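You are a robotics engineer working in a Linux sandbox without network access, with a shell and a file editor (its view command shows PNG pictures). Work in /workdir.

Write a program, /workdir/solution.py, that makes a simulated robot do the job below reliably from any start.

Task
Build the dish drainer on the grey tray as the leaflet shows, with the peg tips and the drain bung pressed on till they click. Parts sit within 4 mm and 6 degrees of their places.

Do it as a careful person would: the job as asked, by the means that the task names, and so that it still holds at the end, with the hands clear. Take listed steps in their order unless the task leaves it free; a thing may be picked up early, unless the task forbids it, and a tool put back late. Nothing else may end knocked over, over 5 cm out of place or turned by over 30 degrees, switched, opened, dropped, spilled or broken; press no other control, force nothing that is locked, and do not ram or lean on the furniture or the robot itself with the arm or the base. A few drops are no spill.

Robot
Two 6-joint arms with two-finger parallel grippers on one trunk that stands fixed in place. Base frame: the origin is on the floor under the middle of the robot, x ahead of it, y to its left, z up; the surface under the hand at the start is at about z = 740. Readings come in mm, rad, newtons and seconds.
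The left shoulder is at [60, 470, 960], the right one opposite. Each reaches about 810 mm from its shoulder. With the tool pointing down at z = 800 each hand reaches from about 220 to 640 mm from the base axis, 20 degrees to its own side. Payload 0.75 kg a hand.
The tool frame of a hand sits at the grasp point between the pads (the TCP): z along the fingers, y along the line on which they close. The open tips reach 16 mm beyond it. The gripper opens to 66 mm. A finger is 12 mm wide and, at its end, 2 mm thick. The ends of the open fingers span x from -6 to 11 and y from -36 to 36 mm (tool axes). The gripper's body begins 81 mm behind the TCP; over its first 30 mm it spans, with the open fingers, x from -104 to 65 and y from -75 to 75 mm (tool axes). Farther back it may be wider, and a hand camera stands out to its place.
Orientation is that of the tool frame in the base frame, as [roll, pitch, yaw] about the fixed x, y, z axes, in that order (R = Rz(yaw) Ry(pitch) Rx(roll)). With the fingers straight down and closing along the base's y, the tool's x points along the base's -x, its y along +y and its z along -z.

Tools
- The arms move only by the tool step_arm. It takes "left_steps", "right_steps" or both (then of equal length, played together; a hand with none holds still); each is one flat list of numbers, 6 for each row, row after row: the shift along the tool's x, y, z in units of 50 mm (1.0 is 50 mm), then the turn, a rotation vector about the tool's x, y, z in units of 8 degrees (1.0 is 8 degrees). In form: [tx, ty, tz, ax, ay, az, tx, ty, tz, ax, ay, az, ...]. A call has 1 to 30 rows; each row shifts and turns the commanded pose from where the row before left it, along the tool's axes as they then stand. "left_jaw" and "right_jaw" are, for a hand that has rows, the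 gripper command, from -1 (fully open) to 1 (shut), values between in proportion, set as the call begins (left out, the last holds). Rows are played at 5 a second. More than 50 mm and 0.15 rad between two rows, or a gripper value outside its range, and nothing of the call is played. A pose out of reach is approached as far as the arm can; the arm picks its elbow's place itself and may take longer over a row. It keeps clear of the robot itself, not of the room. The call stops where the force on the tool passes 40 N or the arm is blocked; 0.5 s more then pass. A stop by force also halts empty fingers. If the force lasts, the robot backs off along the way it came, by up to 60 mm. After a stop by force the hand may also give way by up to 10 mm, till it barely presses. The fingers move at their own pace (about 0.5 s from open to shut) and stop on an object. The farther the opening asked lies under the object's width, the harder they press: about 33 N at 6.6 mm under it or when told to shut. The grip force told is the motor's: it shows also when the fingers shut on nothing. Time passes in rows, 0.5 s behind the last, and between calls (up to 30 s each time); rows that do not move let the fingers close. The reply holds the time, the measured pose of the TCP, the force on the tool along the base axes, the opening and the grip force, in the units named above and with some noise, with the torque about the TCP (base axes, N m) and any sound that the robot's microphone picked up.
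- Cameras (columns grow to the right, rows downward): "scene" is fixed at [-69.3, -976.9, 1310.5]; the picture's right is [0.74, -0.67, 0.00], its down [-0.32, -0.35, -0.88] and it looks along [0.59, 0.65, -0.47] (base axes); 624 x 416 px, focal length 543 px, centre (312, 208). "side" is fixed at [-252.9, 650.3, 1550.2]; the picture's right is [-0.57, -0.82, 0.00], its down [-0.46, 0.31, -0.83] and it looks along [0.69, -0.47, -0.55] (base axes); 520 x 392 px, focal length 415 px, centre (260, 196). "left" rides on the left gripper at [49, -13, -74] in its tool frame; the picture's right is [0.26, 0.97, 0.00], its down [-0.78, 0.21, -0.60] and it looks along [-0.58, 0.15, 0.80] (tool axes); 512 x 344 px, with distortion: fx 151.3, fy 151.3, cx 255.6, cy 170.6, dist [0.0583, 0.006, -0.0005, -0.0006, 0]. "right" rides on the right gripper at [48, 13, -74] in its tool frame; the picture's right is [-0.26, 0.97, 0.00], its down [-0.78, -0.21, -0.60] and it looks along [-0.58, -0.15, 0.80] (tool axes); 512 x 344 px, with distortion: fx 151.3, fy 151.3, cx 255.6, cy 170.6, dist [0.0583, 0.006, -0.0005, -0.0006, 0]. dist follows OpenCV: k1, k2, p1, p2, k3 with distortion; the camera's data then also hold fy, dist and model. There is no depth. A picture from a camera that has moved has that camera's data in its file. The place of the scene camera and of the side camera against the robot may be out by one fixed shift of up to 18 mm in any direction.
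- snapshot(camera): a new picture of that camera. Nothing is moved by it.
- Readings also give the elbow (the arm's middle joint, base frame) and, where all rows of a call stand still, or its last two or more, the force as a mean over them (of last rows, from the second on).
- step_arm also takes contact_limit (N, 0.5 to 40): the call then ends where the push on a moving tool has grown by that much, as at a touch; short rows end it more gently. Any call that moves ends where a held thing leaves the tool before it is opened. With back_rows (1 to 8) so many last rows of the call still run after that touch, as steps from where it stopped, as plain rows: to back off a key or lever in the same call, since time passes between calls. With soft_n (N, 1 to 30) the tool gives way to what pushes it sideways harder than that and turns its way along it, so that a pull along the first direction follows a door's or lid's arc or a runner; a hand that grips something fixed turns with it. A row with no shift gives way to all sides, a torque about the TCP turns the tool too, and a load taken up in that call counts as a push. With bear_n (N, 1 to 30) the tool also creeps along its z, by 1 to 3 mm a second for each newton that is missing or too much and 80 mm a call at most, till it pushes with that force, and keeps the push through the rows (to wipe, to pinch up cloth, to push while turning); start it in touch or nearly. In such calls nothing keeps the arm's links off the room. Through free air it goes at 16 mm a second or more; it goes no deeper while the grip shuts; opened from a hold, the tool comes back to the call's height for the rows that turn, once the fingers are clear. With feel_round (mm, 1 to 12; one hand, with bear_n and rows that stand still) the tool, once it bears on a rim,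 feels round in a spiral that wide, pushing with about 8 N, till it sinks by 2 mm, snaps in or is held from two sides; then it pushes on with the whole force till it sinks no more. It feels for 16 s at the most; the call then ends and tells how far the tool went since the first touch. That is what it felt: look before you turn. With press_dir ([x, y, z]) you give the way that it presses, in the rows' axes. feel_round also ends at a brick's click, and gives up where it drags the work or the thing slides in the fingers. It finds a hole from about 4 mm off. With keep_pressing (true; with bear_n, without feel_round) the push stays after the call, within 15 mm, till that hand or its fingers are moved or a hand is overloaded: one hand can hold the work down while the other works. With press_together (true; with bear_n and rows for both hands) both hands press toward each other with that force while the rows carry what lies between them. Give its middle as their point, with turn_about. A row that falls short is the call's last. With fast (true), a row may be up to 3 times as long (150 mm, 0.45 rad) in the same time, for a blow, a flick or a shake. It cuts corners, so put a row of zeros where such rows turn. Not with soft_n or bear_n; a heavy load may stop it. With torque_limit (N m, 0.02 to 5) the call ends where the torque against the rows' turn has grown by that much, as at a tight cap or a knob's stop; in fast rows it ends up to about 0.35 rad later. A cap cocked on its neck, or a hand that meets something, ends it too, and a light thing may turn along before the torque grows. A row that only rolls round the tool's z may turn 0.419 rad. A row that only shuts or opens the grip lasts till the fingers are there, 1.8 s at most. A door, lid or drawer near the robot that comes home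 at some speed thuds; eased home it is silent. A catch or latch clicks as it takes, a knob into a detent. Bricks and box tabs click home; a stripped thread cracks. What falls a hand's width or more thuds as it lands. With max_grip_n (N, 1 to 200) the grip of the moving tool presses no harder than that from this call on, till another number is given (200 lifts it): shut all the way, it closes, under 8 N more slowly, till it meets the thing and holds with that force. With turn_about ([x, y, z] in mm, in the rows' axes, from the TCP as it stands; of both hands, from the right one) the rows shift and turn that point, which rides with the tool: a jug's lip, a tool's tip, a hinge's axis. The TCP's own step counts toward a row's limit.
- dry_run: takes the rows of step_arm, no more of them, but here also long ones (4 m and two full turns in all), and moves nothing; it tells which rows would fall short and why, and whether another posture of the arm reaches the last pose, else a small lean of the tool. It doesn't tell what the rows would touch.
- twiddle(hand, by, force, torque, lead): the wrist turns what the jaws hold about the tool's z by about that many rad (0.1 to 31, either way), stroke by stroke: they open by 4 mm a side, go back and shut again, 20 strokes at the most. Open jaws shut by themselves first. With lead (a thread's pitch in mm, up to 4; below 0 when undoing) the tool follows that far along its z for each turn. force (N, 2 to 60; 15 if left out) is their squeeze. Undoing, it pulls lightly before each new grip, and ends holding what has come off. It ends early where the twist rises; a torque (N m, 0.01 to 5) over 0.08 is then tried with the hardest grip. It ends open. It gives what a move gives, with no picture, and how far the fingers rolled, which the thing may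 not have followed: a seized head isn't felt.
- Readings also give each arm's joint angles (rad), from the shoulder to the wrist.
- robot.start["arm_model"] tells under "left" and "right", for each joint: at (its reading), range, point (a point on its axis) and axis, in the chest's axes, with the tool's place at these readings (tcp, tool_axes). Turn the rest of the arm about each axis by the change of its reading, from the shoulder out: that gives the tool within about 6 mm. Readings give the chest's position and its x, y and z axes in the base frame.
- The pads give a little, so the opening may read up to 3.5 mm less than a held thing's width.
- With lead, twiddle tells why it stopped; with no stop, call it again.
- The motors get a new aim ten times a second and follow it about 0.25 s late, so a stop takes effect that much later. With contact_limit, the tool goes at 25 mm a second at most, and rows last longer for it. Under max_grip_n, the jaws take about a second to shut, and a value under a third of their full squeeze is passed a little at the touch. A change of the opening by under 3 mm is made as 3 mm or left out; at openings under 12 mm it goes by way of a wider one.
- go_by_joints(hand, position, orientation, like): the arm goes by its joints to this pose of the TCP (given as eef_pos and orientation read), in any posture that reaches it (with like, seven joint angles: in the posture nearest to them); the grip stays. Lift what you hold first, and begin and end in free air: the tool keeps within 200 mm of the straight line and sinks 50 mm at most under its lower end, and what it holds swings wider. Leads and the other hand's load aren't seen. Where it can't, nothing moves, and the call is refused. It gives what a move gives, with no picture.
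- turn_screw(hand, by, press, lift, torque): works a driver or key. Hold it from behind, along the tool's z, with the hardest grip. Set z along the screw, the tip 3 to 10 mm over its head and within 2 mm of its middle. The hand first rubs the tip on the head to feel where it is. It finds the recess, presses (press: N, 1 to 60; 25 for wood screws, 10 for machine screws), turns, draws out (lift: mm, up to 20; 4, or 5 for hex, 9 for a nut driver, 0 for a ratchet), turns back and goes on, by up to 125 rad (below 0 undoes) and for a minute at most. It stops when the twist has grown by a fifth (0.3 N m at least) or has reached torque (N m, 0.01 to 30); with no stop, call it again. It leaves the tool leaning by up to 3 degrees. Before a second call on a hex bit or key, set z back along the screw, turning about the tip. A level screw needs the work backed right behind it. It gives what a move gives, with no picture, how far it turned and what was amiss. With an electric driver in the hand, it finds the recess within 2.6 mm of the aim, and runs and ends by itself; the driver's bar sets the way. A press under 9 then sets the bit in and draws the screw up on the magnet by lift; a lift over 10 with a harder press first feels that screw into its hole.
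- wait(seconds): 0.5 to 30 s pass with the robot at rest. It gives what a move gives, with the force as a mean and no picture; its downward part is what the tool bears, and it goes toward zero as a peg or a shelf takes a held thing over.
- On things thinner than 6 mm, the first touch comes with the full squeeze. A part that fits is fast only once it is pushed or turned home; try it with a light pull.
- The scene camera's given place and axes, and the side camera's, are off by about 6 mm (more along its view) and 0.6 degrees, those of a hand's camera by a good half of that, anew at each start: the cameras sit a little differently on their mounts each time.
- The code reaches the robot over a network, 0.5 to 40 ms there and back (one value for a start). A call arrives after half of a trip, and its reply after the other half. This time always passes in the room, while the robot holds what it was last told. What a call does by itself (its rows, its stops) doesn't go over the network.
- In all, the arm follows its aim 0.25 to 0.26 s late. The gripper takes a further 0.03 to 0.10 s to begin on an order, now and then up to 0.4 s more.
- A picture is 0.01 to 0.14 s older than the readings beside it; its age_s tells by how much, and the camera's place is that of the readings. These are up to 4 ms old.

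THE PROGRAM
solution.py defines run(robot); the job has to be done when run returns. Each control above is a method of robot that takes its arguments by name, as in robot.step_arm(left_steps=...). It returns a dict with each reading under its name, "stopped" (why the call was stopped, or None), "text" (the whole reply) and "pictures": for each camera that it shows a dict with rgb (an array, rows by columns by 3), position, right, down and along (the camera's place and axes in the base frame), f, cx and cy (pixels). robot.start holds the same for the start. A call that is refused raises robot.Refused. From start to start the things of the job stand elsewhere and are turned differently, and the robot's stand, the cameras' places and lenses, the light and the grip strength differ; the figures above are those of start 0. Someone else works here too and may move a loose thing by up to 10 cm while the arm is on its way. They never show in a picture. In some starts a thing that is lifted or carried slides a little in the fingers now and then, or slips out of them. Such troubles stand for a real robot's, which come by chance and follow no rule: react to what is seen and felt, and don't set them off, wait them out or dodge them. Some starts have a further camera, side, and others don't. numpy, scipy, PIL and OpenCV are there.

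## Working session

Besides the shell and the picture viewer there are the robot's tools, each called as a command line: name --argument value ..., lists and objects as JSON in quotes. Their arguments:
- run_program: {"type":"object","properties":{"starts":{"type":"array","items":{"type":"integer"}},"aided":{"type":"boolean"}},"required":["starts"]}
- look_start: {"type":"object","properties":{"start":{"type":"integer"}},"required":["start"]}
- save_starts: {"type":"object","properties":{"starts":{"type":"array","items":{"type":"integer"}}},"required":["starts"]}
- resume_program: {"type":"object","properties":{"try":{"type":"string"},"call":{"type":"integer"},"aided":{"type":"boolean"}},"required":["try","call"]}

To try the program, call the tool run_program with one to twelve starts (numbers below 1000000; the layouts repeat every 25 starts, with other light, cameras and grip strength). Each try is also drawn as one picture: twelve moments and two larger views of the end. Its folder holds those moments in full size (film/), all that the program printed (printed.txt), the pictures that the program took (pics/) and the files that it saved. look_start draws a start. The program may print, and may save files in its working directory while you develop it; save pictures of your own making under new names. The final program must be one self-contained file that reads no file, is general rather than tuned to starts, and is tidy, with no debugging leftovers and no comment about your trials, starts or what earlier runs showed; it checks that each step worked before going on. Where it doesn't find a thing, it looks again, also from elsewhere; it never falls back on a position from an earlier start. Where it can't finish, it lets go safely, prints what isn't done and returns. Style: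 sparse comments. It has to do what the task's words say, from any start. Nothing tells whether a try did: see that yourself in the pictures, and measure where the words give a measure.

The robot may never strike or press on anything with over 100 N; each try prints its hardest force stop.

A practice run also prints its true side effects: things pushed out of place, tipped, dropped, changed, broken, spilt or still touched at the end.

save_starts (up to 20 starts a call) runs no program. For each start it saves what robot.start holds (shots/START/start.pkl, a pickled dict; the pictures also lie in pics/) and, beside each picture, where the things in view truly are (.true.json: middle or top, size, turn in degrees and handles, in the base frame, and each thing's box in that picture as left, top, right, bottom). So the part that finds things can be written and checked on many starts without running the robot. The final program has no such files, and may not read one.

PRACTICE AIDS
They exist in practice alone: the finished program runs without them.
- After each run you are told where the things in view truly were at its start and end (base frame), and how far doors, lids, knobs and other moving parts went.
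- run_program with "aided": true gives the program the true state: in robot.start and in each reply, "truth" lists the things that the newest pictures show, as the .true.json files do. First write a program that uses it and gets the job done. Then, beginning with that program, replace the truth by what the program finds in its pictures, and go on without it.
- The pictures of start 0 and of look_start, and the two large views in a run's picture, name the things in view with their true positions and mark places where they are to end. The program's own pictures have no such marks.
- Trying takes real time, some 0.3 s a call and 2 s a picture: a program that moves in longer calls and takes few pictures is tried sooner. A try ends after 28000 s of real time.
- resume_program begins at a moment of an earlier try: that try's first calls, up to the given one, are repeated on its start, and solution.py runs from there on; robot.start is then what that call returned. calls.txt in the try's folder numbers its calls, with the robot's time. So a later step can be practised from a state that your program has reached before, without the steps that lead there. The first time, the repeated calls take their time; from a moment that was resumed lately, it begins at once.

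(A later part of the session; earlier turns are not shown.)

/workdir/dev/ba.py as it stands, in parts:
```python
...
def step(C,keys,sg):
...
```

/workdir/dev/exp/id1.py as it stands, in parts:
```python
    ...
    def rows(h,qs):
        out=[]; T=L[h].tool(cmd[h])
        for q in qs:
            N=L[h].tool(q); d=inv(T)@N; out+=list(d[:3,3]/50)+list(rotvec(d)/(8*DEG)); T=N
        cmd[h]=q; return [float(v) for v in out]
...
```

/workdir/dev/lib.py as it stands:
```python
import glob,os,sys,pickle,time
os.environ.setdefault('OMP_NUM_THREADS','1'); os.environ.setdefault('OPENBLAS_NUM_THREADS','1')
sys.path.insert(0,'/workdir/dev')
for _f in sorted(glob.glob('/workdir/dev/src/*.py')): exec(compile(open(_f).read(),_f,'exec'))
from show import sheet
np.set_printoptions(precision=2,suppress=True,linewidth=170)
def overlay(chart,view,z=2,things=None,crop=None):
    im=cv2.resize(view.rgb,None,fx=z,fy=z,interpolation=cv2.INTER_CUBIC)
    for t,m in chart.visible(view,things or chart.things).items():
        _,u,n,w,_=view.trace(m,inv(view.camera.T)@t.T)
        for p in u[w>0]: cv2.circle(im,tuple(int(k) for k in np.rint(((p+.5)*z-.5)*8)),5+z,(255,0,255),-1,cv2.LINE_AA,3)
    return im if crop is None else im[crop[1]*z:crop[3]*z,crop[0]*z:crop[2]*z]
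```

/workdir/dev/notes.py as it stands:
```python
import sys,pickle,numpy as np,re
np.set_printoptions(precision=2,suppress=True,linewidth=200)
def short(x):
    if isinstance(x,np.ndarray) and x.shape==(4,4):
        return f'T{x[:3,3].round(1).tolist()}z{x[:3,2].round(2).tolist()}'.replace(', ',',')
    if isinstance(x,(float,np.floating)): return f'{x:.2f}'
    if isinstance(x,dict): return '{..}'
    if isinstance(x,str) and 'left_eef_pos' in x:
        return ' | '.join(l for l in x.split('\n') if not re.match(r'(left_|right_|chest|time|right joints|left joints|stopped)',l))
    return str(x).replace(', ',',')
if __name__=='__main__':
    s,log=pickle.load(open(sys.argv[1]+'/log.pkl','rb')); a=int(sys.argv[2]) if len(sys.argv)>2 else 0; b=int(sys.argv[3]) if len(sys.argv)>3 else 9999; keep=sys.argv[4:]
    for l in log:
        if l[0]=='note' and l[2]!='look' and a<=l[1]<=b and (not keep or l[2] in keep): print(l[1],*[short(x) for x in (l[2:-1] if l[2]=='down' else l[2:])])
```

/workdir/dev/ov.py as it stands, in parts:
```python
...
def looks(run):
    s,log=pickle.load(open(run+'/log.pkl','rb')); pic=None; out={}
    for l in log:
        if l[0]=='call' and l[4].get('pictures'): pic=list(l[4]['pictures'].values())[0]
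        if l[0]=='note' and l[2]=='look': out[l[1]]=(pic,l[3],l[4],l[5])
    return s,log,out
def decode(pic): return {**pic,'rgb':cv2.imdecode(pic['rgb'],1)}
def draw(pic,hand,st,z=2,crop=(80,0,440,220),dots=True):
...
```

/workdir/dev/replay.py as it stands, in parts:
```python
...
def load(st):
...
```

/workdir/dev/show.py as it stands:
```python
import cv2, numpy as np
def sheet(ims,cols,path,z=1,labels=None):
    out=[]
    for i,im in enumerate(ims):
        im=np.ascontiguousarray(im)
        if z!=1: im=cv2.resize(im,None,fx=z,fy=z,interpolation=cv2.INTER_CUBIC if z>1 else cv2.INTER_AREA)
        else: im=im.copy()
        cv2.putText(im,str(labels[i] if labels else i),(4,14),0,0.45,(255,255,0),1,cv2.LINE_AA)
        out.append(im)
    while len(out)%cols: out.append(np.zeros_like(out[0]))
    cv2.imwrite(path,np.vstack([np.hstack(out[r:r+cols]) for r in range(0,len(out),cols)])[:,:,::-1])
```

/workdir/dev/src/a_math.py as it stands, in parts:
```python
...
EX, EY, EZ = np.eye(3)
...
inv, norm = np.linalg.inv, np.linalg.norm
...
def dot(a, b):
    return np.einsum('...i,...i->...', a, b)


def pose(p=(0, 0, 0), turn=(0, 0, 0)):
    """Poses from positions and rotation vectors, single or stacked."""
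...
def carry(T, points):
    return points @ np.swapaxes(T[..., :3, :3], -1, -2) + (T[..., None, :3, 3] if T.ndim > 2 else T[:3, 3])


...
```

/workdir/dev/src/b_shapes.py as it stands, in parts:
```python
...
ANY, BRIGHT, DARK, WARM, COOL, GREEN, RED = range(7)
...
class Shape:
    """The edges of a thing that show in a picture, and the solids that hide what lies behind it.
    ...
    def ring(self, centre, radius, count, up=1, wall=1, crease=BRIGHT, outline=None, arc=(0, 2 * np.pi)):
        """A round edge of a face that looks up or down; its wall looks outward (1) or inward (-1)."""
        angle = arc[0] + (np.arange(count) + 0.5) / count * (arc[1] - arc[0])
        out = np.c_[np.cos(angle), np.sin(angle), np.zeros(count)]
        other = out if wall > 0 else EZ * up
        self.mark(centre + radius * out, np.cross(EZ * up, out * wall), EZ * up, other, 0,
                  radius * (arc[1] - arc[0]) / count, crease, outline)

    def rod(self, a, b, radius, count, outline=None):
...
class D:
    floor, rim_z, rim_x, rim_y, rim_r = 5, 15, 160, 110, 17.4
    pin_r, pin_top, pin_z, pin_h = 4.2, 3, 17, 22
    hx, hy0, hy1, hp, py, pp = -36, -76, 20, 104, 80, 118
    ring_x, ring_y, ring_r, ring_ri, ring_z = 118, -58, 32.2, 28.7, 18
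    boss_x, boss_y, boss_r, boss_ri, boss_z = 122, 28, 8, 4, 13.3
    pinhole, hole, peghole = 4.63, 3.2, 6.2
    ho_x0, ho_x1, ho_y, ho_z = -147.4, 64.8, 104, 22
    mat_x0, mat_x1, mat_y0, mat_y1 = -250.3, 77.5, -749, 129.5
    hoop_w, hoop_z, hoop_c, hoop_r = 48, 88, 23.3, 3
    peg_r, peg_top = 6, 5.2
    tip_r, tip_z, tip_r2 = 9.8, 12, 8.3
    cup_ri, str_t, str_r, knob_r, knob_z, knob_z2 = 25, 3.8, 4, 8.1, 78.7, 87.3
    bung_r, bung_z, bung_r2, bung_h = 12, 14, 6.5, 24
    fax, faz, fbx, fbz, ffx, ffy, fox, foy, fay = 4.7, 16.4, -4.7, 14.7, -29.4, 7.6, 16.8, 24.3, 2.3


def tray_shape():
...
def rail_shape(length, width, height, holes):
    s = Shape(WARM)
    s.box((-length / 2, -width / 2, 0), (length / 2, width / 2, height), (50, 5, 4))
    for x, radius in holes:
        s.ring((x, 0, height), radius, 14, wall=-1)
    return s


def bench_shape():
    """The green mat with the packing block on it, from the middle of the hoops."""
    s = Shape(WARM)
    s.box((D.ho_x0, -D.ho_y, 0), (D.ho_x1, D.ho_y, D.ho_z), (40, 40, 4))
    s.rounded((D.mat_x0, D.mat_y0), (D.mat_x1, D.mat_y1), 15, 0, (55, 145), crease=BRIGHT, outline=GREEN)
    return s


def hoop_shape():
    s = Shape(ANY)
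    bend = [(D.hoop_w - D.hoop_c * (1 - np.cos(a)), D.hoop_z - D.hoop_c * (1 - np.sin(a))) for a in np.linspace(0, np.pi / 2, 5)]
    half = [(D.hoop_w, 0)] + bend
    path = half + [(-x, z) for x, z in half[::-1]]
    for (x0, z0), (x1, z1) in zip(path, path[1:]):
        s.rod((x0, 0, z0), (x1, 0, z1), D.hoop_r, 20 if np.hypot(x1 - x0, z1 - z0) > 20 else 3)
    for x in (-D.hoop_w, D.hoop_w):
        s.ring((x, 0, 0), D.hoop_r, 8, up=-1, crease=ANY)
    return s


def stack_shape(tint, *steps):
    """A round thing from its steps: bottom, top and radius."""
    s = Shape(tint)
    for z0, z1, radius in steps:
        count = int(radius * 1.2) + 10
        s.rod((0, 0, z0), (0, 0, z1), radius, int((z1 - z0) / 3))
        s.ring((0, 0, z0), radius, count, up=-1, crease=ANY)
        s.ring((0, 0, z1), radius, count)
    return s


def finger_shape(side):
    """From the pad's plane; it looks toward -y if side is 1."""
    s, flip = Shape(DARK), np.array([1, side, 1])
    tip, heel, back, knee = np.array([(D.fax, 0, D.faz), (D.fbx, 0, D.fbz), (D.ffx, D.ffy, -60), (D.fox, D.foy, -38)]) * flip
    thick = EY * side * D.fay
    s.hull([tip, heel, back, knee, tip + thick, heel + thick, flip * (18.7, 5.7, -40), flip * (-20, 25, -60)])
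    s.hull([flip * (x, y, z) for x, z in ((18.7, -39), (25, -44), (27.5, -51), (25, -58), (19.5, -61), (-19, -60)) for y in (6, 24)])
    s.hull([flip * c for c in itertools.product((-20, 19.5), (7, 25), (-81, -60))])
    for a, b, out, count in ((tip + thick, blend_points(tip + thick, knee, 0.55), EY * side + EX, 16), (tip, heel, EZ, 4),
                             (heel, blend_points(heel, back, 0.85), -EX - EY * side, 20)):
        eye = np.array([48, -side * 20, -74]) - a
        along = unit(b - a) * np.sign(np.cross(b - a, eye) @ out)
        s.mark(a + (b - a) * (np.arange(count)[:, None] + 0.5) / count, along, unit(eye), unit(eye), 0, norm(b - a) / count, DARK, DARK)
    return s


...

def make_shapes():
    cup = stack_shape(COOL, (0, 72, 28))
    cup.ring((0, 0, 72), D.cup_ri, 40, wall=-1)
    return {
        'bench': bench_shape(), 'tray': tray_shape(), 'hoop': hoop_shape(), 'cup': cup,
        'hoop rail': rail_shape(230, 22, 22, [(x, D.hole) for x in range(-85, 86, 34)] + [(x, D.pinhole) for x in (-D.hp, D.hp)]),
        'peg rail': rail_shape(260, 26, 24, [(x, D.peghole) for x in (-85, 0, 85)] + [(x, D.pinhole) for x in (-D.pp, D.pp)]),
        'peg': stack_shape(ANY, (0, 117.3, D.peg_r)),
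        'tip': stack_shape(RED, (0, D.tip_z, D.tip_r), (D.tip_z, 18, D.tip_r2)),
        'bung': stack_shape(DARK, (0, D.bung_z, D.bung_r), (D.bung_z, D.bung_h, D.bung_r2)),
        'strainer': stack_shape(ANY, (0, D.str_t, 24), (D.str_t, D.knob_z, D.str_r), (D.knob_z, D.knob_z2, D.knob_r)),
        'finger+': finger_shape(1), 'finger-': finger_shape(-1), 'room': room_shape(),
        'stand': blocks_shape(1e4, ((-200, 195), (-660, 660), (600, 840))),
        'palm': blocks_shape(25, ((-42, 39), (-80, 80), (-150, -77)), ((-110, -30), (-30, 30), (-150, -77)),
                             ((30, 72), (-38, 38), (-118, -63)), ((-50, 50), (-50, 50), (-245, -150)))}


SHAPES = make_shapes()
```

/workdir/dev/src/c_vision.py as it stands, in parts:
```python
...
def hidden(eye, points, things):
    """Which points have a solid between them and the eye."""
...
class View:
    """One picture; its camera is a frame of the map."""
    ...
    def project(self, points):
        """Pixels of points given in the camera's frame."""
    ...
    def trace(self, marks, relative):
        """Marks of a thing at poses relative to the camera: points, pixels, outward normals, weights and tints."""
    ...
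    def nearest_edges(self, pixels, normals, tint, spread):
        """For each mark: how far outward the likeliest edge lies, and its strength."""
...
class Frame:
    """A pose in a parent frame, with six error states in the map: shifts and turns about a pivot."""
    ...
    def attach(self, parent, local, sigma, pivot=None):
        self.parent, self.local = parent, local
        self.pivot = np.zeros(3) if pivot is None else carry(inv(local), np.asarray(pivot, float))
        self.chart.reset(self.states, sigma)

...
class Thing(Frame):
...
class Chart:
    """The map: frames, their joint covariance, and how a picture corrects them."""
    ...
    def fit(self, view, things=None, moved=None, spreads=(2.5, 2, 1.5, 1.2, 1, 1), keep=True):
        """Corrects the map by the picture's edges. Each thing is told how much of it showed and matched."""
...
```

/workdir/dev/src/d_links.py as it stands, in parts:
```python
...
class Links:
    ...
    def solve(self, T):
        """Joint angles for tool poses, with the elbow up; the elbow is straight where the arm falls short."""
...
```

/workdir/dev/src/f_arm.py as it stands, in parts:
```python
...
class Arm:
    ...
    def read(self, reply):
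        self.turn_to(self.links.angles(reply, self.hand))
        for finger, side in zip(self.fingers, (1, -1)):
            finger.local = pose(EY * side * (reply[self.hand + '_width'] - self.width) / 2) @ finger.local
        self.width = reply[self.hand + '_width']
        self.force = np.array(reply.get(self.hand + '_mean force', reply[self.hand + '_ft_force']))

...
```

```bash
cd /workdir && cat > dev/z1.py <<'E'
from ov import *
def crop_at(run,n,kind,idx=None,r=28,z=5,dots=False,cache={}):
    if run not in cache: cache[run]=looks(run)[2]
    L=cache[run]; pic,hand,st,_=L[max(k for k in L if k<=n)]
    v=View(decode(pic),SimpleNamespace(T=st['arms'][hand]['camera']))
    T=st['things'][idx][1] if idx is not None else [t[1] for t in st['things'] if t[0]==kind][0]
    u=v.project(carry(inv(v.camera.T)@T,SHAPES[kind].middle)).astype(int)
    u=np.clip(u,r,v.size-r-1)
    return draw(pic,hand,st,z,(u[0]-r,u[1]-r,u[0]+r,u[1]+r),dots)
if __name__=='__main__':
    ims=[];lab=[]
    for s,ns in ((0,(149,151,154,194,203,205,234,236,238,241,243,246)),(12,(242,244,272,274,276,279,282,285))):
        for n in ns: ims.append(crop_at(f'runs/008_start{s}',n,'bung',r=30,z=4)); lab.append(f'{s}:{n}')
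    sheet(ims,5,'dev/v/a.png',labels=lab)
E
python dev/z1.py
```

```text
(no output)
```

View /workdir/dev/v/a.png

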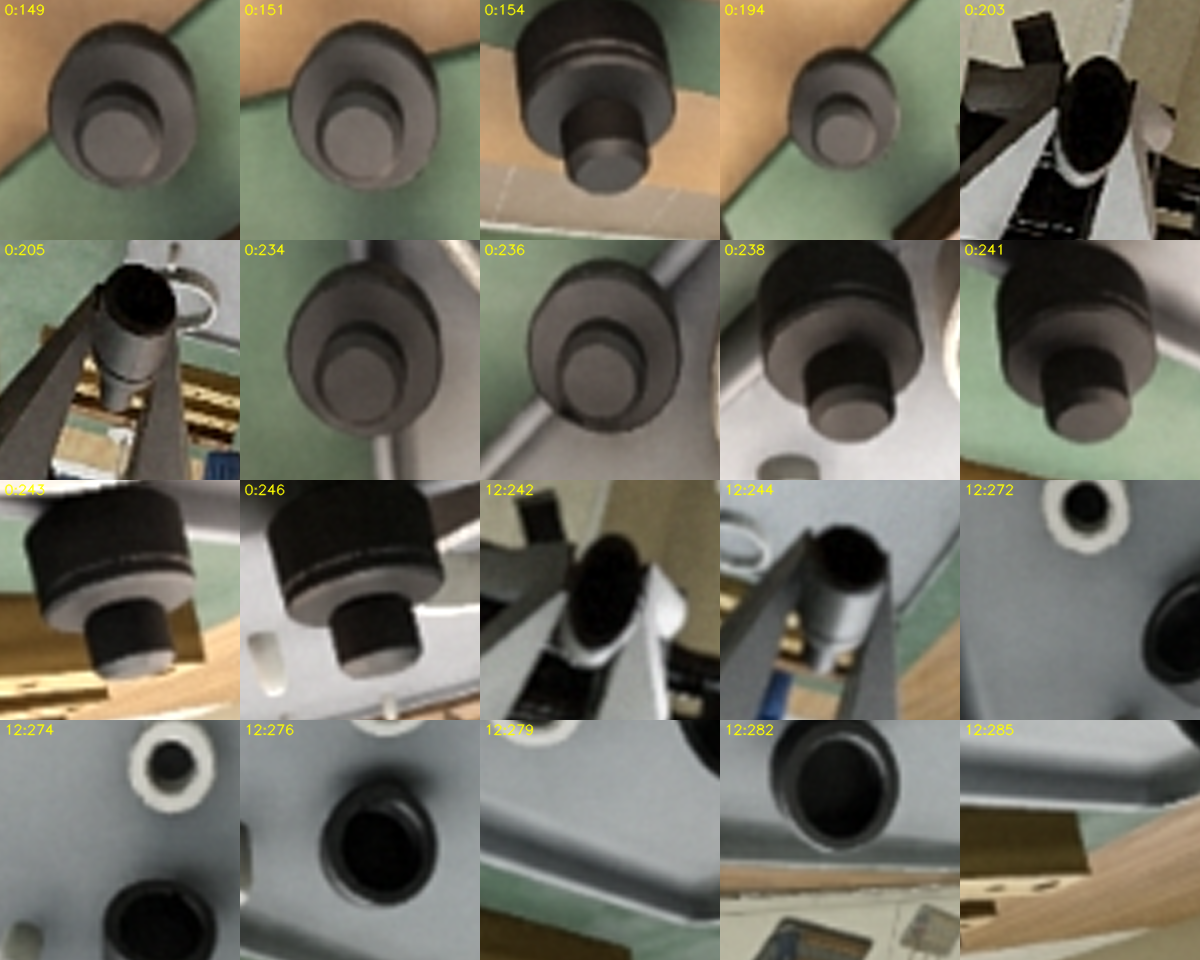

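```bash
cd /workdir && cat > dev/z2.py <<'E'
from z1 import *
ims=[];lab=[]
for s,i,ns in ((0,22,(141,145,147,183)),(12,21,(141,145,147,181,185,187,190)),(15,22,(145,))):
    for n in ns: ims.append(crop_at(f'runs/008_start{s}',n,'tip',i,r=25,z=4)); lab.append(f'{s}:{n}')
for s,k,ns in ((0,'strainer',(156,162,168)),(12,'cup',(160,166,172))):
    for n in ns: ims.append(crop_at(f'runs/008_start{s}',n,k,r=50,z=2)); lab.append(f'{s}:{n}')
sheet(ims,6,'dev/v/a.png',labels=lab)
E
python dev/z2.py; cat dev/ba.py
```

```text
import sys; sys.path.insert(0,'/workdir/dev')
import lib; from lib import *
import core0
G,V=pickle.load(open('dev/views2.pkl','rb'))
NAME={'drainer tray':'tray','plate hoop':'hoop','glass peg':'peg','cutlery cup':'cup','lift out strainer':'strainer','peg tip':'tip','holder':'bench'}
MOUNT={h:from_axes((48.6,12.8*s,-73.5),(-.2558*s,.9667,0),(-.7758,-.2054*s,-.5966),(-.5768,-.1526*s,.8025)) for h,s in (('right',1),('left',-1))}
def setup():
  C=[]
  for st in (0,3,5):
    start,log=pickle.load(open(f'runs/004_start{st}/log.pkl','rb'))
    for h,sub in (('right',log[:30]),('left',log[30:42])):
        vs=[v for v in V if v.st==st and v.h==h]; mount=MOUNT[h]
        for i,l in enumerate(sub):
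            old=vs[min(i,len(vs)-1)]; c=Chart(); Tc=old.T@inv(old.T0)@core0.View(l[2]).T0
            cam=Frame(c,None,Tc,[10]*3+[.03]*3); c.owners.append(cam); tool=Frame(c,cam,inv(mount),[3]*3+[.006]*3); c.owners.append(tool)
            for n,T in old.scene:
                if n=='mat': continue
                k=NAME.get(n,n); exact=k in('tray','bench') or abs(T[0,3]-470)<.1 and 'rail' in k
                if k=='hoop': T=T@pose(turn=EZ*np.pi/2)
                Thing(c,k,None,T,[.01]*3+[1e-5]*3 if exact else [.5,.5,.1,.005,.005,.01] if k in('hoop','peg') else [.5,.5,.1,1e-4,1e-4,.006])
            F=[Thing(c,'finger'+'+-'[g<0],tool,pose((0,g*l[3][h+'_width']/2,0)),[.01,.1,.01]+[1e-5]*3) for g in (1,-1)]
            for f in F: f.margin=1.5
            v=View(l[2],cam); c.v=v; c.cov0=c.cov.copy(); c.tool=tool; c.st,c.h,c.r,c.i=st,h,l[3],i
            if i==0: c.search(v,F)
            m=c.fit(v,F,keep=False,spreads=(4,3,2,1.5,1,1))
            if i==0: mount=inv(tool.local)
            c.fit(v,keep=False,spreads=(4,3,2.5,2,1.5,1,1)); C.append(c)
  return C
def rebuild(C):
    S=lib.make_shapes()
    for c in C:
        for t in c.things: t.shape=S[t.kind]
    return S
def step(C,keys,sg):
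    S=rebuild(C); alt=[]
    for k in keys:
        setattr(D,k,getattr(D,k)+.05); S2=lib.make_shapes(); setattr(D,k,getattr(D,k)-.05)
        alt.append({n:S2[n].marks for n in S if S2[n].marks.shape==S[n].marks.shape and not np.array_equal(S2[n].marks,S[n].marks)})
    H=np.eye(len(keys))*.5; b=np.zeros(len(keys))
    for c in C:
        v=c.v; n=len(c.cov); rows=[]
        for t in c.things:
            if not hasattr(t.shape,'tagged'): t.shape.tagged=np.c_[t.shape.marks,np.arange(len(t.shape.marks))]; t.shape.marks=t.shape.tagged
        for t,m in c.visible(v,c.things).items():
            if len(m)<6: continue
            rel=inv(v.camera.T)@t.T; seen,u,nr,w,tint=v.trace(m,rel); gap,q=v.nearest_edges(u,nr,tint,np.full(len(u),sg)); idx=m[:,16].astype(int)
            push=np.stack([dot(v.project(seen+e*.05)-u,nr)/.05 for e in np.eye(3)],1); Jx=np.hstack([push,np.cross(seen,push)])@c.relative_twists(v,t)
            Jg=np.stack([dot(v.trace(a[t.kind][idx],rel)[1]-u,nr)/.05 if t.kind in a else np.zeros(len(u)) for a in alt],1)
            rows.append(np.c_[Jx,Jg,gap]*np.sqrt(w*q/(1+(gap/(.7*sg))**2)**2)[:,None])
        R=np.vstack(rows); N=R.T@R; A=inv(N[:n,:n]+inv(c.cov0)); N=N[n:,n:]-N[n:,:n]@A@N[:n,n:]; H+=N[:-1,:-1]; b+=N[:-1,-1]
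    x=np.linalg.solve(H,b)
    for k,d in zip(keys,x): setattr(D,k,round(float(getattr(D,k)+1.3*d),2))
    rebuild(C)
if __name__=='__main__':
    t0=time.time(); C=setup(); print(time.time()-t0)
    keys=[k for k in vars(D) if k[0]!='_' and not k.startswith('bung') and k not in('faz','fax','pin_z','peg_top','rim_x','rim_y')]
    for sg in (2,2,1.5,1.5,1.2,1.2):
        step(C,keys,sg)
        for c in C: c.fit(c.v,keep=False,spreads=(1.5,1.2,1))
    print({k:getattr(D,k) for k in keys})
    for k in SHAPES: 
        m=[t.match for c in C for t in c.things if t.kind==k and t.shown>15]
        if m: print(k,len(m),np.percentile(m,[5,25,50,95]))
    pickle.dump([(c.st,c.h,c.r,c.v.camera.T,inv(c.tool.local),np.mean([t.match for t in c.things if t.shown>15])) for c in C],open('dev/fitted.pkl','wb'))
    sheet([overlay(C[i],C[i].v,2,crop=(60,0,480,260)) for i in (10,42+9,31,84+27)],2,'dev/v/a.png')
```

View /workdir/dev/v/a.png

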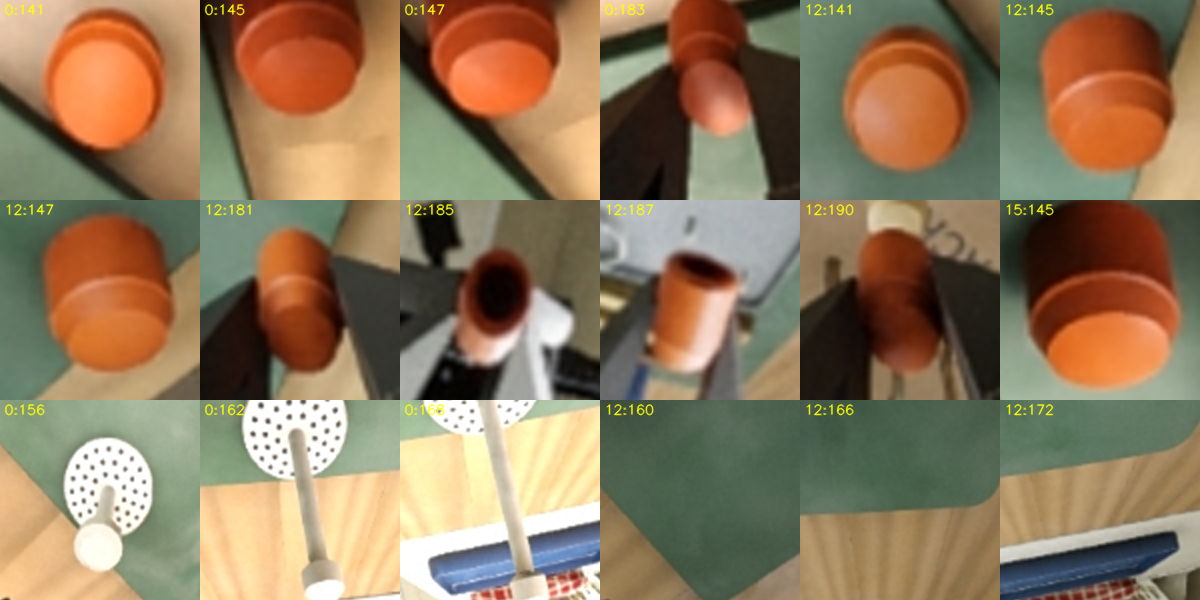

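```bash
cd /workdir && python - <<'E'
import re
p='dev/src/b_shapes.py'; s=open(p).read()
a=s.index('def stack_shape'); b=s.index('def finger_shape')
s=s[:a]+'''def stack_shape(tint, *steps):
    """A round thing from its steps: bottom, top, and the radius at each of the two."""
    s = Shape(tint)
    for z0, z1, r0, r1 in steps:
        count, inner = int(r0 * 1.2) + 16, ANY if z0 else None
        s.rod((0, 0, z0), (0, 0, z1), (r0 + r1) / 2, int((z1 - z0) / 3) + 1, inner)
        s.ring((0, 0, z0), r0, count, up=-1, crease=ANY, outline=inner)
        s.ring((0, 0, z1), r1, count, outline=inner)
    return s


'''+s[b:]
a=s.index('def make_shapes'); b=s.index("        'finger+'")
s=s[:a]+'''def make_shapes():
    cup = stack_shape(COOL, (0, 72, 28, 28))
    cup.ring((0, 0, 72), D.cup_ri, 40, wall=-1)
    tip = stack_shape(RED, (0, D.tip_z, D.tip_r, D.tip_r), (D.tip_z, 18, D.tip_r1, D.tip_r2))
    tip.ring((0, 0, 0), D.tip_ri, 20, up=-1, wall=-1)
    bung = stack_shape(DARK, (0, D.bung_z, D.bung_r, D.bung_r), (D.bung_z, D.bung_h, D.bung_r2, D.bung_r2))
    bung.ring((0, 0, 0), D.bung_ri, 20, up=-1, wall=-1)
    return {
        'bench': bench_shape(), 'tray': tray_shape(), 'hoop': hoop_shape(), 'cup': cup, 'tip': tip, 'bung': bung,
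        'hoop rail': rail_shape(230, 22, 22, [(x, D.hole) for x in range(-85, 86, 34)] + [(x, D.pinhole) for x in (-D.hp, D.hp)]),
        'peg rail': rail_shape(260, 26, 24, [(x, D.peghole) for x in (-85, 0, 85)] + [(x, D.pinhole) for x in (-D.pp, D.pp)]),
        'peg': stack_shape(ANY, (0, D.peg_h, D.peg_r, D.peg_r)),
        'strainer': stack_shape(ANY, (0, D.str_t, 24, 24), (D.str_t, D.knob_z, D.str_r, D.str_r), (D.knob_z, D.knob_z2, D.knob_r, D.knob_r)),
'''+s[b:]
s=s.replace("tip_r, tip_z, tip_r2 = 9.8, 12, 8.3","tip_r, tip_z, tip_r1, tip_r2, tip_ri, peg_h = 9.8, 12.5, 9, 7.4, 6.3, 117.3")
s=s.replace("bung_r, bung_z, bung_r2, bung_h = 12, 14, 6.5, 24","bung_r, bung_z, bung_r2, bung_h, bung_ri = 11.7, 14.5, 5.9, 24.1, 8.3")
s=s.replace("20 if np.hypot(x1 - x0, z1 - z0) > 20 else 3)","24 if np.hypot(x1 - x0, z1 - z0) > 20 else 4)")
open(p,'w').write(s)
E
cat > dev/ba2.py <<'E'
import sys; sys.path.insert(0,'/workdir/dev')
import lib; from ov import *
from ba import step,rebuild
def chart(pic,hand,st,tight=True):
    c=Chart(); a=st['arms'][hand]; cam=Frame(c,None,a['camera'],[1.5]*3+[.005]*3); c.owners.append(cam)
    tool=Frame(c,cam,inv(a['camera'])@a['T'],[1.5]*3+[.005]*3); c.owners.append(tool); c.tool=tool
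    base=0 if hand=='left' else 2; held=[x['held'] for x in st['arms'].values()]
    for i,(k,T,m,sh) in enumerate(st['things']):
        if 'finger' in k:
            if i in(base,base+1): Thing(c,k,tool,pose((0,(1 if '+' in k else -1)*a['width']/2,0)),[.01,.1,.01]+[1e-5]*3).margin=1.5
        elif i==a['held']:
            if k in('tip','bung'): continue
            L=inv(a['T'])@T; Thing(c,k,tool,L,[1,1,1,.01,.01,.01]).attach(tool,L,[1,1,1,.01,.01,.01],EZ*12)
        elif i not in held and m>.35 and sh>6:
            T=T.copy()
            if k in('bench','tray'): T[2,3]=750; T[:3,:3]=pose(turn=EZ*np.arctan2(T[1,0],T[0,0]))[:3,:3]; Thing(c,k,None,T,[.5,.5,.01,1e-5,1e-5,.002])
            elif k in('tip','bung','cup','strainer') and T[2,3]<756 and T[2,2]>.995:
                T[2,3]=750 if T[2,3]>746 else 740; Thing(c,k,None,pose(T[:3,3]),[2,2,.01,1e-5,1e-5,1e-5])
            else: Thing(c,k,None,T,[1,1,1,.01,.01,.01])
    c.v=View(decode(pic),cam); c.cov0=c.cov.copy(); c.fit(c.v,keep=False,spreads=(4,3,2.5,2,1.5,1,1)); return c
if __name__=='__main__':
    C=[]
    for s in (0,12,14,15):
        _,log,L=looks(f'runs/008_start{s}')
        for l in log:
            if l[0]=='note' and l[2]=='closeup' and l[1]<176: C.append(chart(*L[l[1]][:3])); C[-1].tag=(s,l[1],l[3])
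    keys=[k for k in vars(D) if k.split('_')[0] in('tip','bung','str','knob','cup') and k not in('tip_ri','bung_ri')]
    for sg in (3,2,2,1.5,1.5,1.2,1.2):
        step(C,keys,sg)
        for c in C: c.fit(c.v,keep=False,spreads=(1.5,1.2,1))
    print({k:getattr(D,k) for k in keys})
    for k in SHAPES:
        m=[t.match for c in C for t in c.things if t.kind==k and t.shown>15]
        if m: print(k,len(m),np.percentile(m,[5,25,50,95]))
    ims=[]
    for c in C:
        t=[t for t in c.things if t.kind==c.tag[2]]
        if t and c.tag[0] in (0,15):
            t=max(t,key=lambda t:t.shown); r,z=(25,4) if t.kind in('tip','bung') else (50,2)
            u=np.clip(c.v.project(carry(inv(c.v.camera.T)@t.T,t.shape.middle)).astype(int),r,c.v.size-r-1); ims.append(overlay(c,c.v,z,crop=(u[0]-r,u[1]-r,u[0]+r,u[1]+r)))
    sheet(ims[:18],6,'dev/v/a.png')
E
python dev/ba2.py
```

```text
{'tip_r': 9.6, 'tip_z': 13.2, 'tip_r1': 9.15, 'tip_r2': 7.96, 'cup_ri': 25.13, 'str_t': 4.12, 'str_r': 3.84, 'knob_r': 8.12, 'knob_z': 78.76, 'knob_z2': 87.71, 'bung_r': 11.65, 'bung_z': 13.05, 'bung_r2': 5.8, 'bung_h': 24.99}
bench 54 [0.64 0.79 0.86 0.94]
tray 18 [0.55 0.65 0.68 0.83]
hoop 32 [0.43 0.52 0.58 0.7 ]
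cup 35 [0.67 0.72 0.79 0.94]
tip 30 [0.44 0.58 0.63 0.69]
bung 5 [0.23 0.35 0.53 0.59]
hoop rail 44 [0.57 0.73 0.83 0.97]
peg rail 28 [0.63 0.76 0.87 0.94]
peg 17 [0.55 0.6  0.62 0.7 ]
strainer 10 [0.5  0.54 0.58 0.65]
finger+ 57 [0.43 0.67 0.83 0.95]
finger- 57 [0.46 0.73 0.85 0.93]
```

View /workdir/dev/v/a.png

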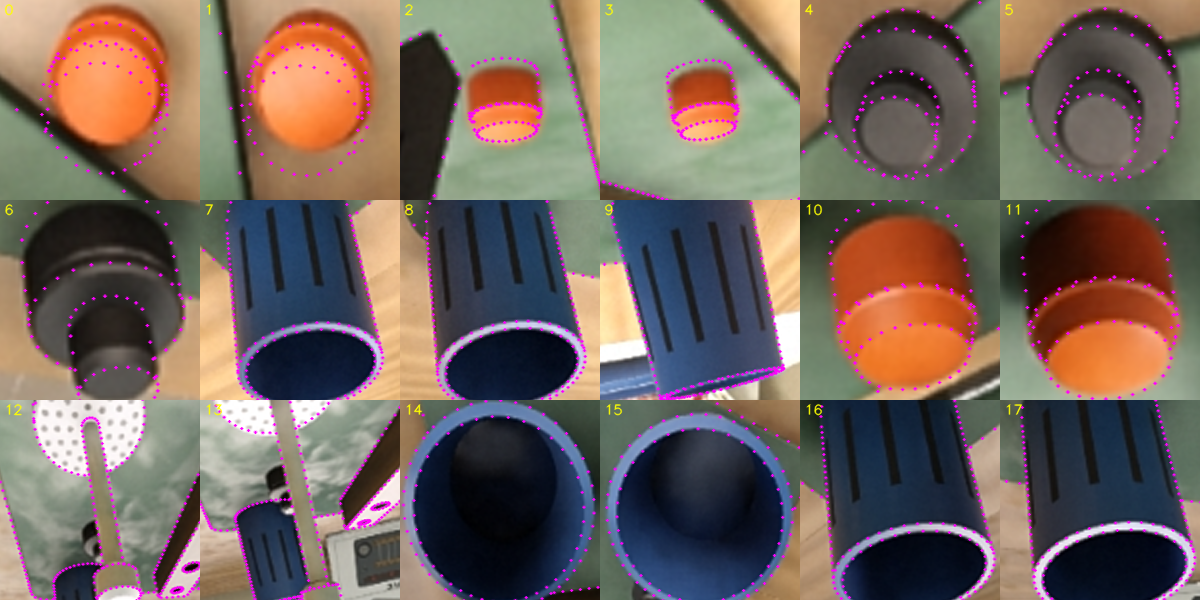

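```bash
cd /workdir && cat > dev/ba3.py <<'E'
from ba2 import *
from scipy.optimize import least_squares
def views(s,ns):
    _,log,L=looks(f'runs/008_start{s}'); out=[]
    for n in ns:
        c=chart(*L[n][:3]); out.append((c.v,L[n][2]))
    return out
def shape(kind,p):
    if kind=='tip': return stack_shape(RED,(0,p[0],p[1],p[1]),(p[0],p[2],p[3],p[4]))
    return stack_shape(DARK,(0,p[0],p[1],p[1]),(p[0],p[2],p[3],p[3]))
def run(kind,p0,groups):
    p=np.array(p0,float); X=[np.array(g[0],float) for g in groups]; S=[np.zeros((len(g[1]),2)) for g in groups]
    for sg in (4,3,3,2,2,1.5,1.2,1,1,1):
        sh=shape(kind,p); n=len(p)+3*len(X)+sum(s.size for s in S); rows=[]; k=len(p)+3*len(X); prior=np.r_[np.full(len(p)+3*len(X),1/9.),np.full(n-k,1/.7**2)]; cur=np.r_[np.zeros(k),np.concatenate([s.ravel() for s in S])]
        for gi,(g,x) in enumerate(zip(groups,X)):
            for vi,(v,_) in enumerate(g[1]):
                def tr(p,x):
                    m=shape(kind,p).marks; return v.trace(m,inv(v.camera.T)@pose(x)) if len(m)==len(sh.marks) else None
                seen,u,nr,w,tint=tr(p,x); w=w*~hidden(v.camera.T[:3,3],carry(v.camera.T,seen),[SimpleNamespace(T=pose(x),shape=sh,margin=-.3)])
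                gap,q=v.nearest_edges(u+S[gi][vi],nr,tint,np.full(len(u),float(sg))); J=np.zeros((len(u),n))
                for i in range(len(p)):
                    t=tr(p+np.eye(len(p))[i]*.01,x); J[:,i]=dot(t[1]-u,nr)/.01 if t else 0
                for i in range(3): J[:,len(p)+3*gi+i]=dot(tr(p,x+np.eye(3)[i]*.01)[1]-u,nr)/.01
                J[:,k:k+2]=nr; k+=2; rows.append(np.c_[J,gap]*np.sqrt(w*q/(1+(gap/(.7*sg))**2)**2)[:,None])
        R=np.vstack(rows); d=np.linalg.solve(R[:,:-1].T@R[:,:-1]+np.diag(prior),R[:,:-1].T@R[:,-1]-prior*cur); p+=d[:len(p)]; k=len(p)
        for x in X: x+=d[k:k+3]; k+=3
        for s in S: s+=d[k:k+s.size].reshape(s.shape); k+=s.size
    print(kind,p,X); ims=[]; sh=shape(kind,p)
    for gi,(g,x) in enumerate(zip(groups,X)):
        for vi,(v,_) in enumerate(g[1]):
            c=Chart(); t=Thing(c,kind,None,pose(x),[1]*6); t.shape=sh; v=copy.copy(v); v.centre=v.centre+S[gi][vi]; r=30
            u=np.clip(v.project(carry(inv(v.camera.T)@t.T,sh.middle)).astype(int),r,v.size-r-1); ims.append(overlay(c,v,4,crop=(u[0]-r,u[1]-r,u[0]+r,u[1]+r)))
    return ims
def grp(s,ns,i,dz=0):
    V=views(s,ns); return V[-1][1]['things'][i][1][:3,3]+[0,0,dz],V
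a=run('tip',[11.5,9.7,16.5,9,7.6],[grp(12,(141,143,145,147),21,1),grp(15,(140,142,145),22,1)])
b=run('bung',[12.5,11.6,22.5,5.9],[grp(0,(149,151,154),23,1),grp(0,(234,236,238,241,243,246),23)])
sheet(a[1::2]+a[-1:]+b[1:3]+b[-4:],5,'dev/v/a.png')
E
python dev/ba3.py; python - <<'E'
import json,glob
for f in glob.glob('/workdir/shots/0/pics/*scene*.true.json'):
    d=json.load(open(f)); d=d if isinstance(d,list) else d.get('things',d)
    print([t for t in d if 'tip' in t['name']])
E
```

```text
tip [11.03 10.   15.41 10.1   8.06] [array([262.18, -66.65, 751.2 ]), array([ 318.67, -271.96,  750.38])]
bung [10.82 11.97 21.55  5.05] [array([ 315.29, -574.43,  750.55]), array([ 496.63, -381.77,  767.34])]
[{'name': 'peg tip', 'centre': [384.0, -56.0, 759.0], 'size': [20.0, 20.0, 18.0], 'yaw': -99.0, 'tilt': 0, 'foot_top_z': [750.0, 768.0], 'box': [168, 209, 178, 220]}]
```

View /workdir/dev/v/a.png

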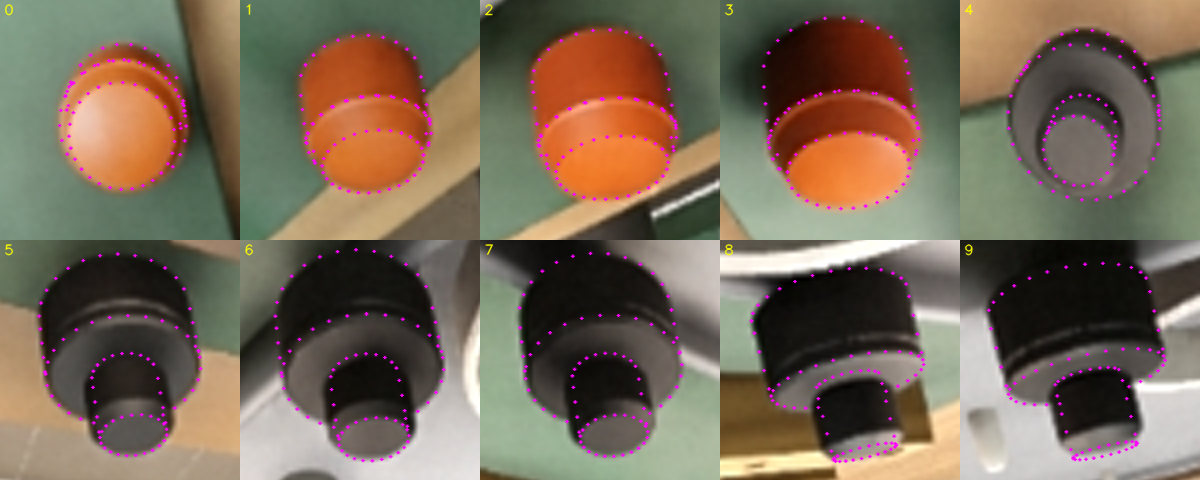

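```bash
cd /workdir && python dev/notes.py runs/008_start0 206 232 | cut -c1-150; cat > dev/z3.py <<'E'
from z1 import *
L=looks('runs/008_start0')[2]; st=L[246][2]; print([t[1][:3,3] for t in st['things'] if t[0] in('tray','bung')],[carry(t[1],np.array([122,28,0.])) for t in st['things'] if t[0]=='tray'])
ims=[crop_at('runs/008_start0',n,'bung',r=75,z=2,dots=d) for d in (0,1) for n in (238,241,243,246)]
sheet(ims,4,'dev/v/a.png')
E
python dev/z3.py
```

```text
208 hover bung [-2.1,-0.6,26.7,8.1,-3.3,-2.1] 0
210 near [-3.1,-0.4,13.0,9.5,-4.4,-0.7]
211 near [-4.0,-1.0,13.0,7.4,-0.6,1.3]
212 near [-4.4,-1.1,13.2,7.1,-2.6,-1.4]
213 near [-3.3,-0.9,13.5,8.5,-0.5,-3.8]
214 near [-1.3,-1.3,14.7,10.0,-5.1,-1.9]
215 push 0 [-1.4,-1.4,14.3,10.0,-5.2,-1.9] [2.4,0.9,2.6] 12.80 None 
216 push 0 [-2.8,-1.8,12.9,9.8,-3.0,-1.6] [2.8,0.7,1.9] 12.80 None 
217 push 4 [-2.5,-1.9,12.5,10.3,-5.2,-1.5] [1.0,-0.4,14.6] 12.80 None 
219 push 8 [-2.4,-2.0,12.6,7.6,-5.9,-2.2] [1.1,0.2,15.1] 12.80 None 
220 push 12 [-2.4,-2.0,12.5,6.8,-7.8,-0.2] [5.1,0.6,19.4] 12.80 None 
221 push 16 [-2.7,-2.0,12.7,8.5,-5.6,-1.4] [-0.2,-0.6,19.8] 12.80 None 
223 push 20 [-3.0,-2.0,12.5,8.2,-3.5,-1.3] [1.9,0.3,25.2] 12.80 None 
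224 push 25 [-3.4,-2.0,12.1,8.3,-3.7,-1.2] [8.6,1.9,28.6] 12.80 None 
225 push 30 [-4.0,-2.1,10.7,9.6,-7.2,-1.6] [9.9,2.3,29.7] 12.80 None 
226 push 30 [-4.6,-2.3,10.3,9.0,-5.3,-1.6] [6.3,1.2,30.3] 12.80 None 
228 relaxed [-8.3,-3.3,10.1,15.4,-2.5,-6.4] 0
231 released bung [-8.0,-2.1,11.5,11.4,1.1,-6.7] 0.66
[array([ 475.36, -258.07,  751.78]), array([ 496.58, -381.65,  766.62])] [array([ 504.18, -379.88,  751.81])]
```

View /workdir/dev/v/a.png

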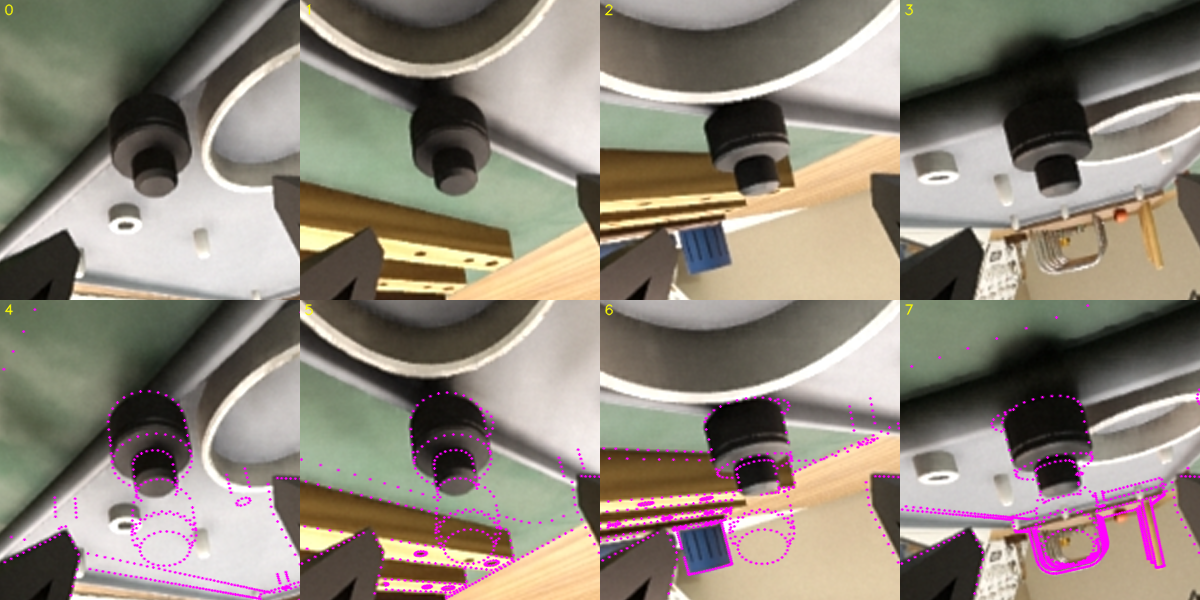

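```bash
cd /workdir && python dev/notes.py runs/008_start12 190 213 near push relaxed | cut -c1-120;python dev/notes.py runs/008_start12 247 268 near push relaxed | cut -c1-120; cat > dev/z4.py <<'E'
from ov import *
L=looks('runs/008_start12')[2]; ims=[]
for n in (109,115,121,128,134,111):
    pic,hand,st,_=L[n]; v=View(decode(pic),SimpleNamespace(T=st['arms'][hand]['camera'])); z=3
    im=cv2.resize((255*(v.rgb/255.)**.6).astype(np.uint8),None,fx=z,fy=z,interpolation=cv2.INTER_CUBIC); T=inv(v.camera.T)@st['arms']['right']['T']
    for c in SHAPES['palm'].corners:
        for a,b in itertools.combinations(c,2):
            if (a!=b).sum()==1: cv2.polylines(im,[((v.project(carry(T,np.linspace(a,b,9)))+.5)*z).astype(np.int32)],False,(0,255,255),1,cv2.LINE_AA)
    u=np.clip(v.project(carry(T,np.array([-15,0,-90.]))).astype(int),[90,75],v.size-[91,76]); ims.append(im[(u[1]-75)*z:(u[1]+75)*z,(u[0]-90)*z:(u[0]+90)*z])
sheet(ims,3,'dev/v/a.png')
E
python dev/z4.py
```

```text
192 near [0.5,0.8,12.0,24.7,-11.6,4.4]
193 near [1.6,-1.3,12.9,-1.9,5.9,-0.3]
194 near [1.5,-1.6,11.9,-1.2,1.1,-0.9]
195 near [1.3,-1.7,12.8,-3.1,4.3,-2.1]
196 near [0.3,-0.7,11.8,1.2,1.9,-2.6]
197 push 0 [0.6,-0.0,7.3,2.6,0.9,-3.4] [0.8,2.0,3.6] 18.80 None 
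198 push 0 [1.1,0.4,5.6,6.4,-3.6,2.2] [0.3,0.6,5.5] 18.80 None 
199 push 4 [0.8,-0.3,2.5,2.5,-0.6,1.3] [0.7,1.0,8.0] 18.80 None 
201 push 8 [0.4,-1.9,0.4,0.7,1.3,1.7] [-1.8,-2.6,13.2] 18.40 None 
202 push 12 [0.0,-2.9,-4.2,-5.1,3.1,1.2] [3.1,3.8,18.5] 18.40 None heard: snap
203 push 16 [0.1,-2.9,-5.7,-3.1,1.9,0.7] [1.8,2.3,24.0] 18.40 None 
205 push 20 [-1.2,-3.8,-6.6,-2.5,4.2,0.1] [0.9,0.6,25.0] 18.40 None 
206 push 25 [-2.6,-5.7,-8.3,-12.1,9.1,1.5] [-0.4,-0.4,28.7] 18.40 None 
207 push 30 [-5.6,-10.9,-23.0,-39.1,26.8,0.1] [0.7,-0.3,29.6] 16.40 None 
208 push 30 [-9.1,-13.9,-49.7,-57.1,42.5,1.7] [1.2,2.4,22.0] 10.80 None 
210 relaxed [-10.4,-12.8,-48.9,-56.7,42.2,3.3] 0
249 near [-0.5,-0.6,8.4,-2.1,-31.0,-0.0]
250 near [-1.0,-1.2,10.2,-5.4,1.7,4.5]
251 near [-1.6,-1.5,9.3,-3.9,5.8,3.4]
252 near [-0.2,-0.7,10.1,0.3,0.9,2.3]
253 near [-1.4,-1.4,9.6,-3.5,5.9,3.5]
254 push 0 [-1.0,-1.5,4.7,-4.3,5.8,2.8] [1.3,0.2,2.1] 22.80 None 
255 push 0 [0.2,-1.4,3.6,-3.1,0.8,1.5] [-2.3,-0.8,12.1] 22.80 None 
256 push 4 [0.0,-1.4,2.8,-2.9,-1.0,2.2] [-2.0,-0.6,15.8] 22.80 None 
258 push 8 [-0.3,-1.3,1.1,-1.2,-4.8,1.0] [-1.9,-0.6,18.7] 22.80 None 
259 push 12 [-2.5,-1.0,-4.5,-2.2,3.5,2.5] [0.8,0.4,17.3] 22.80 None 
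260 push 16 [-1.9,-1.2,-6.1,-1.7,0.3,2.1] [-1.4,0.3,24.7] 22.40 None 
262 push 20 [-1.5,-0.9,-7.3,-0.8,-3.4,1.6] [-1.4,0.3,28.0] 22.40 None 
263 push 25 [-1.3,-1.0,-7.6,-0.5,-5.3,3.3] [0.2,-0.0,37.4] 22.40 None 
264 push 30 [-1.5,-0.8,-7.0,-0.7,-3.6,1.7] [-1.2,0.3,7.8] 22.40 stopped in row 2 (right hand): the force on the tool pas
266 relaxed [14.6,2.4,17.7,8.0,-67.8,4.6] 0
```

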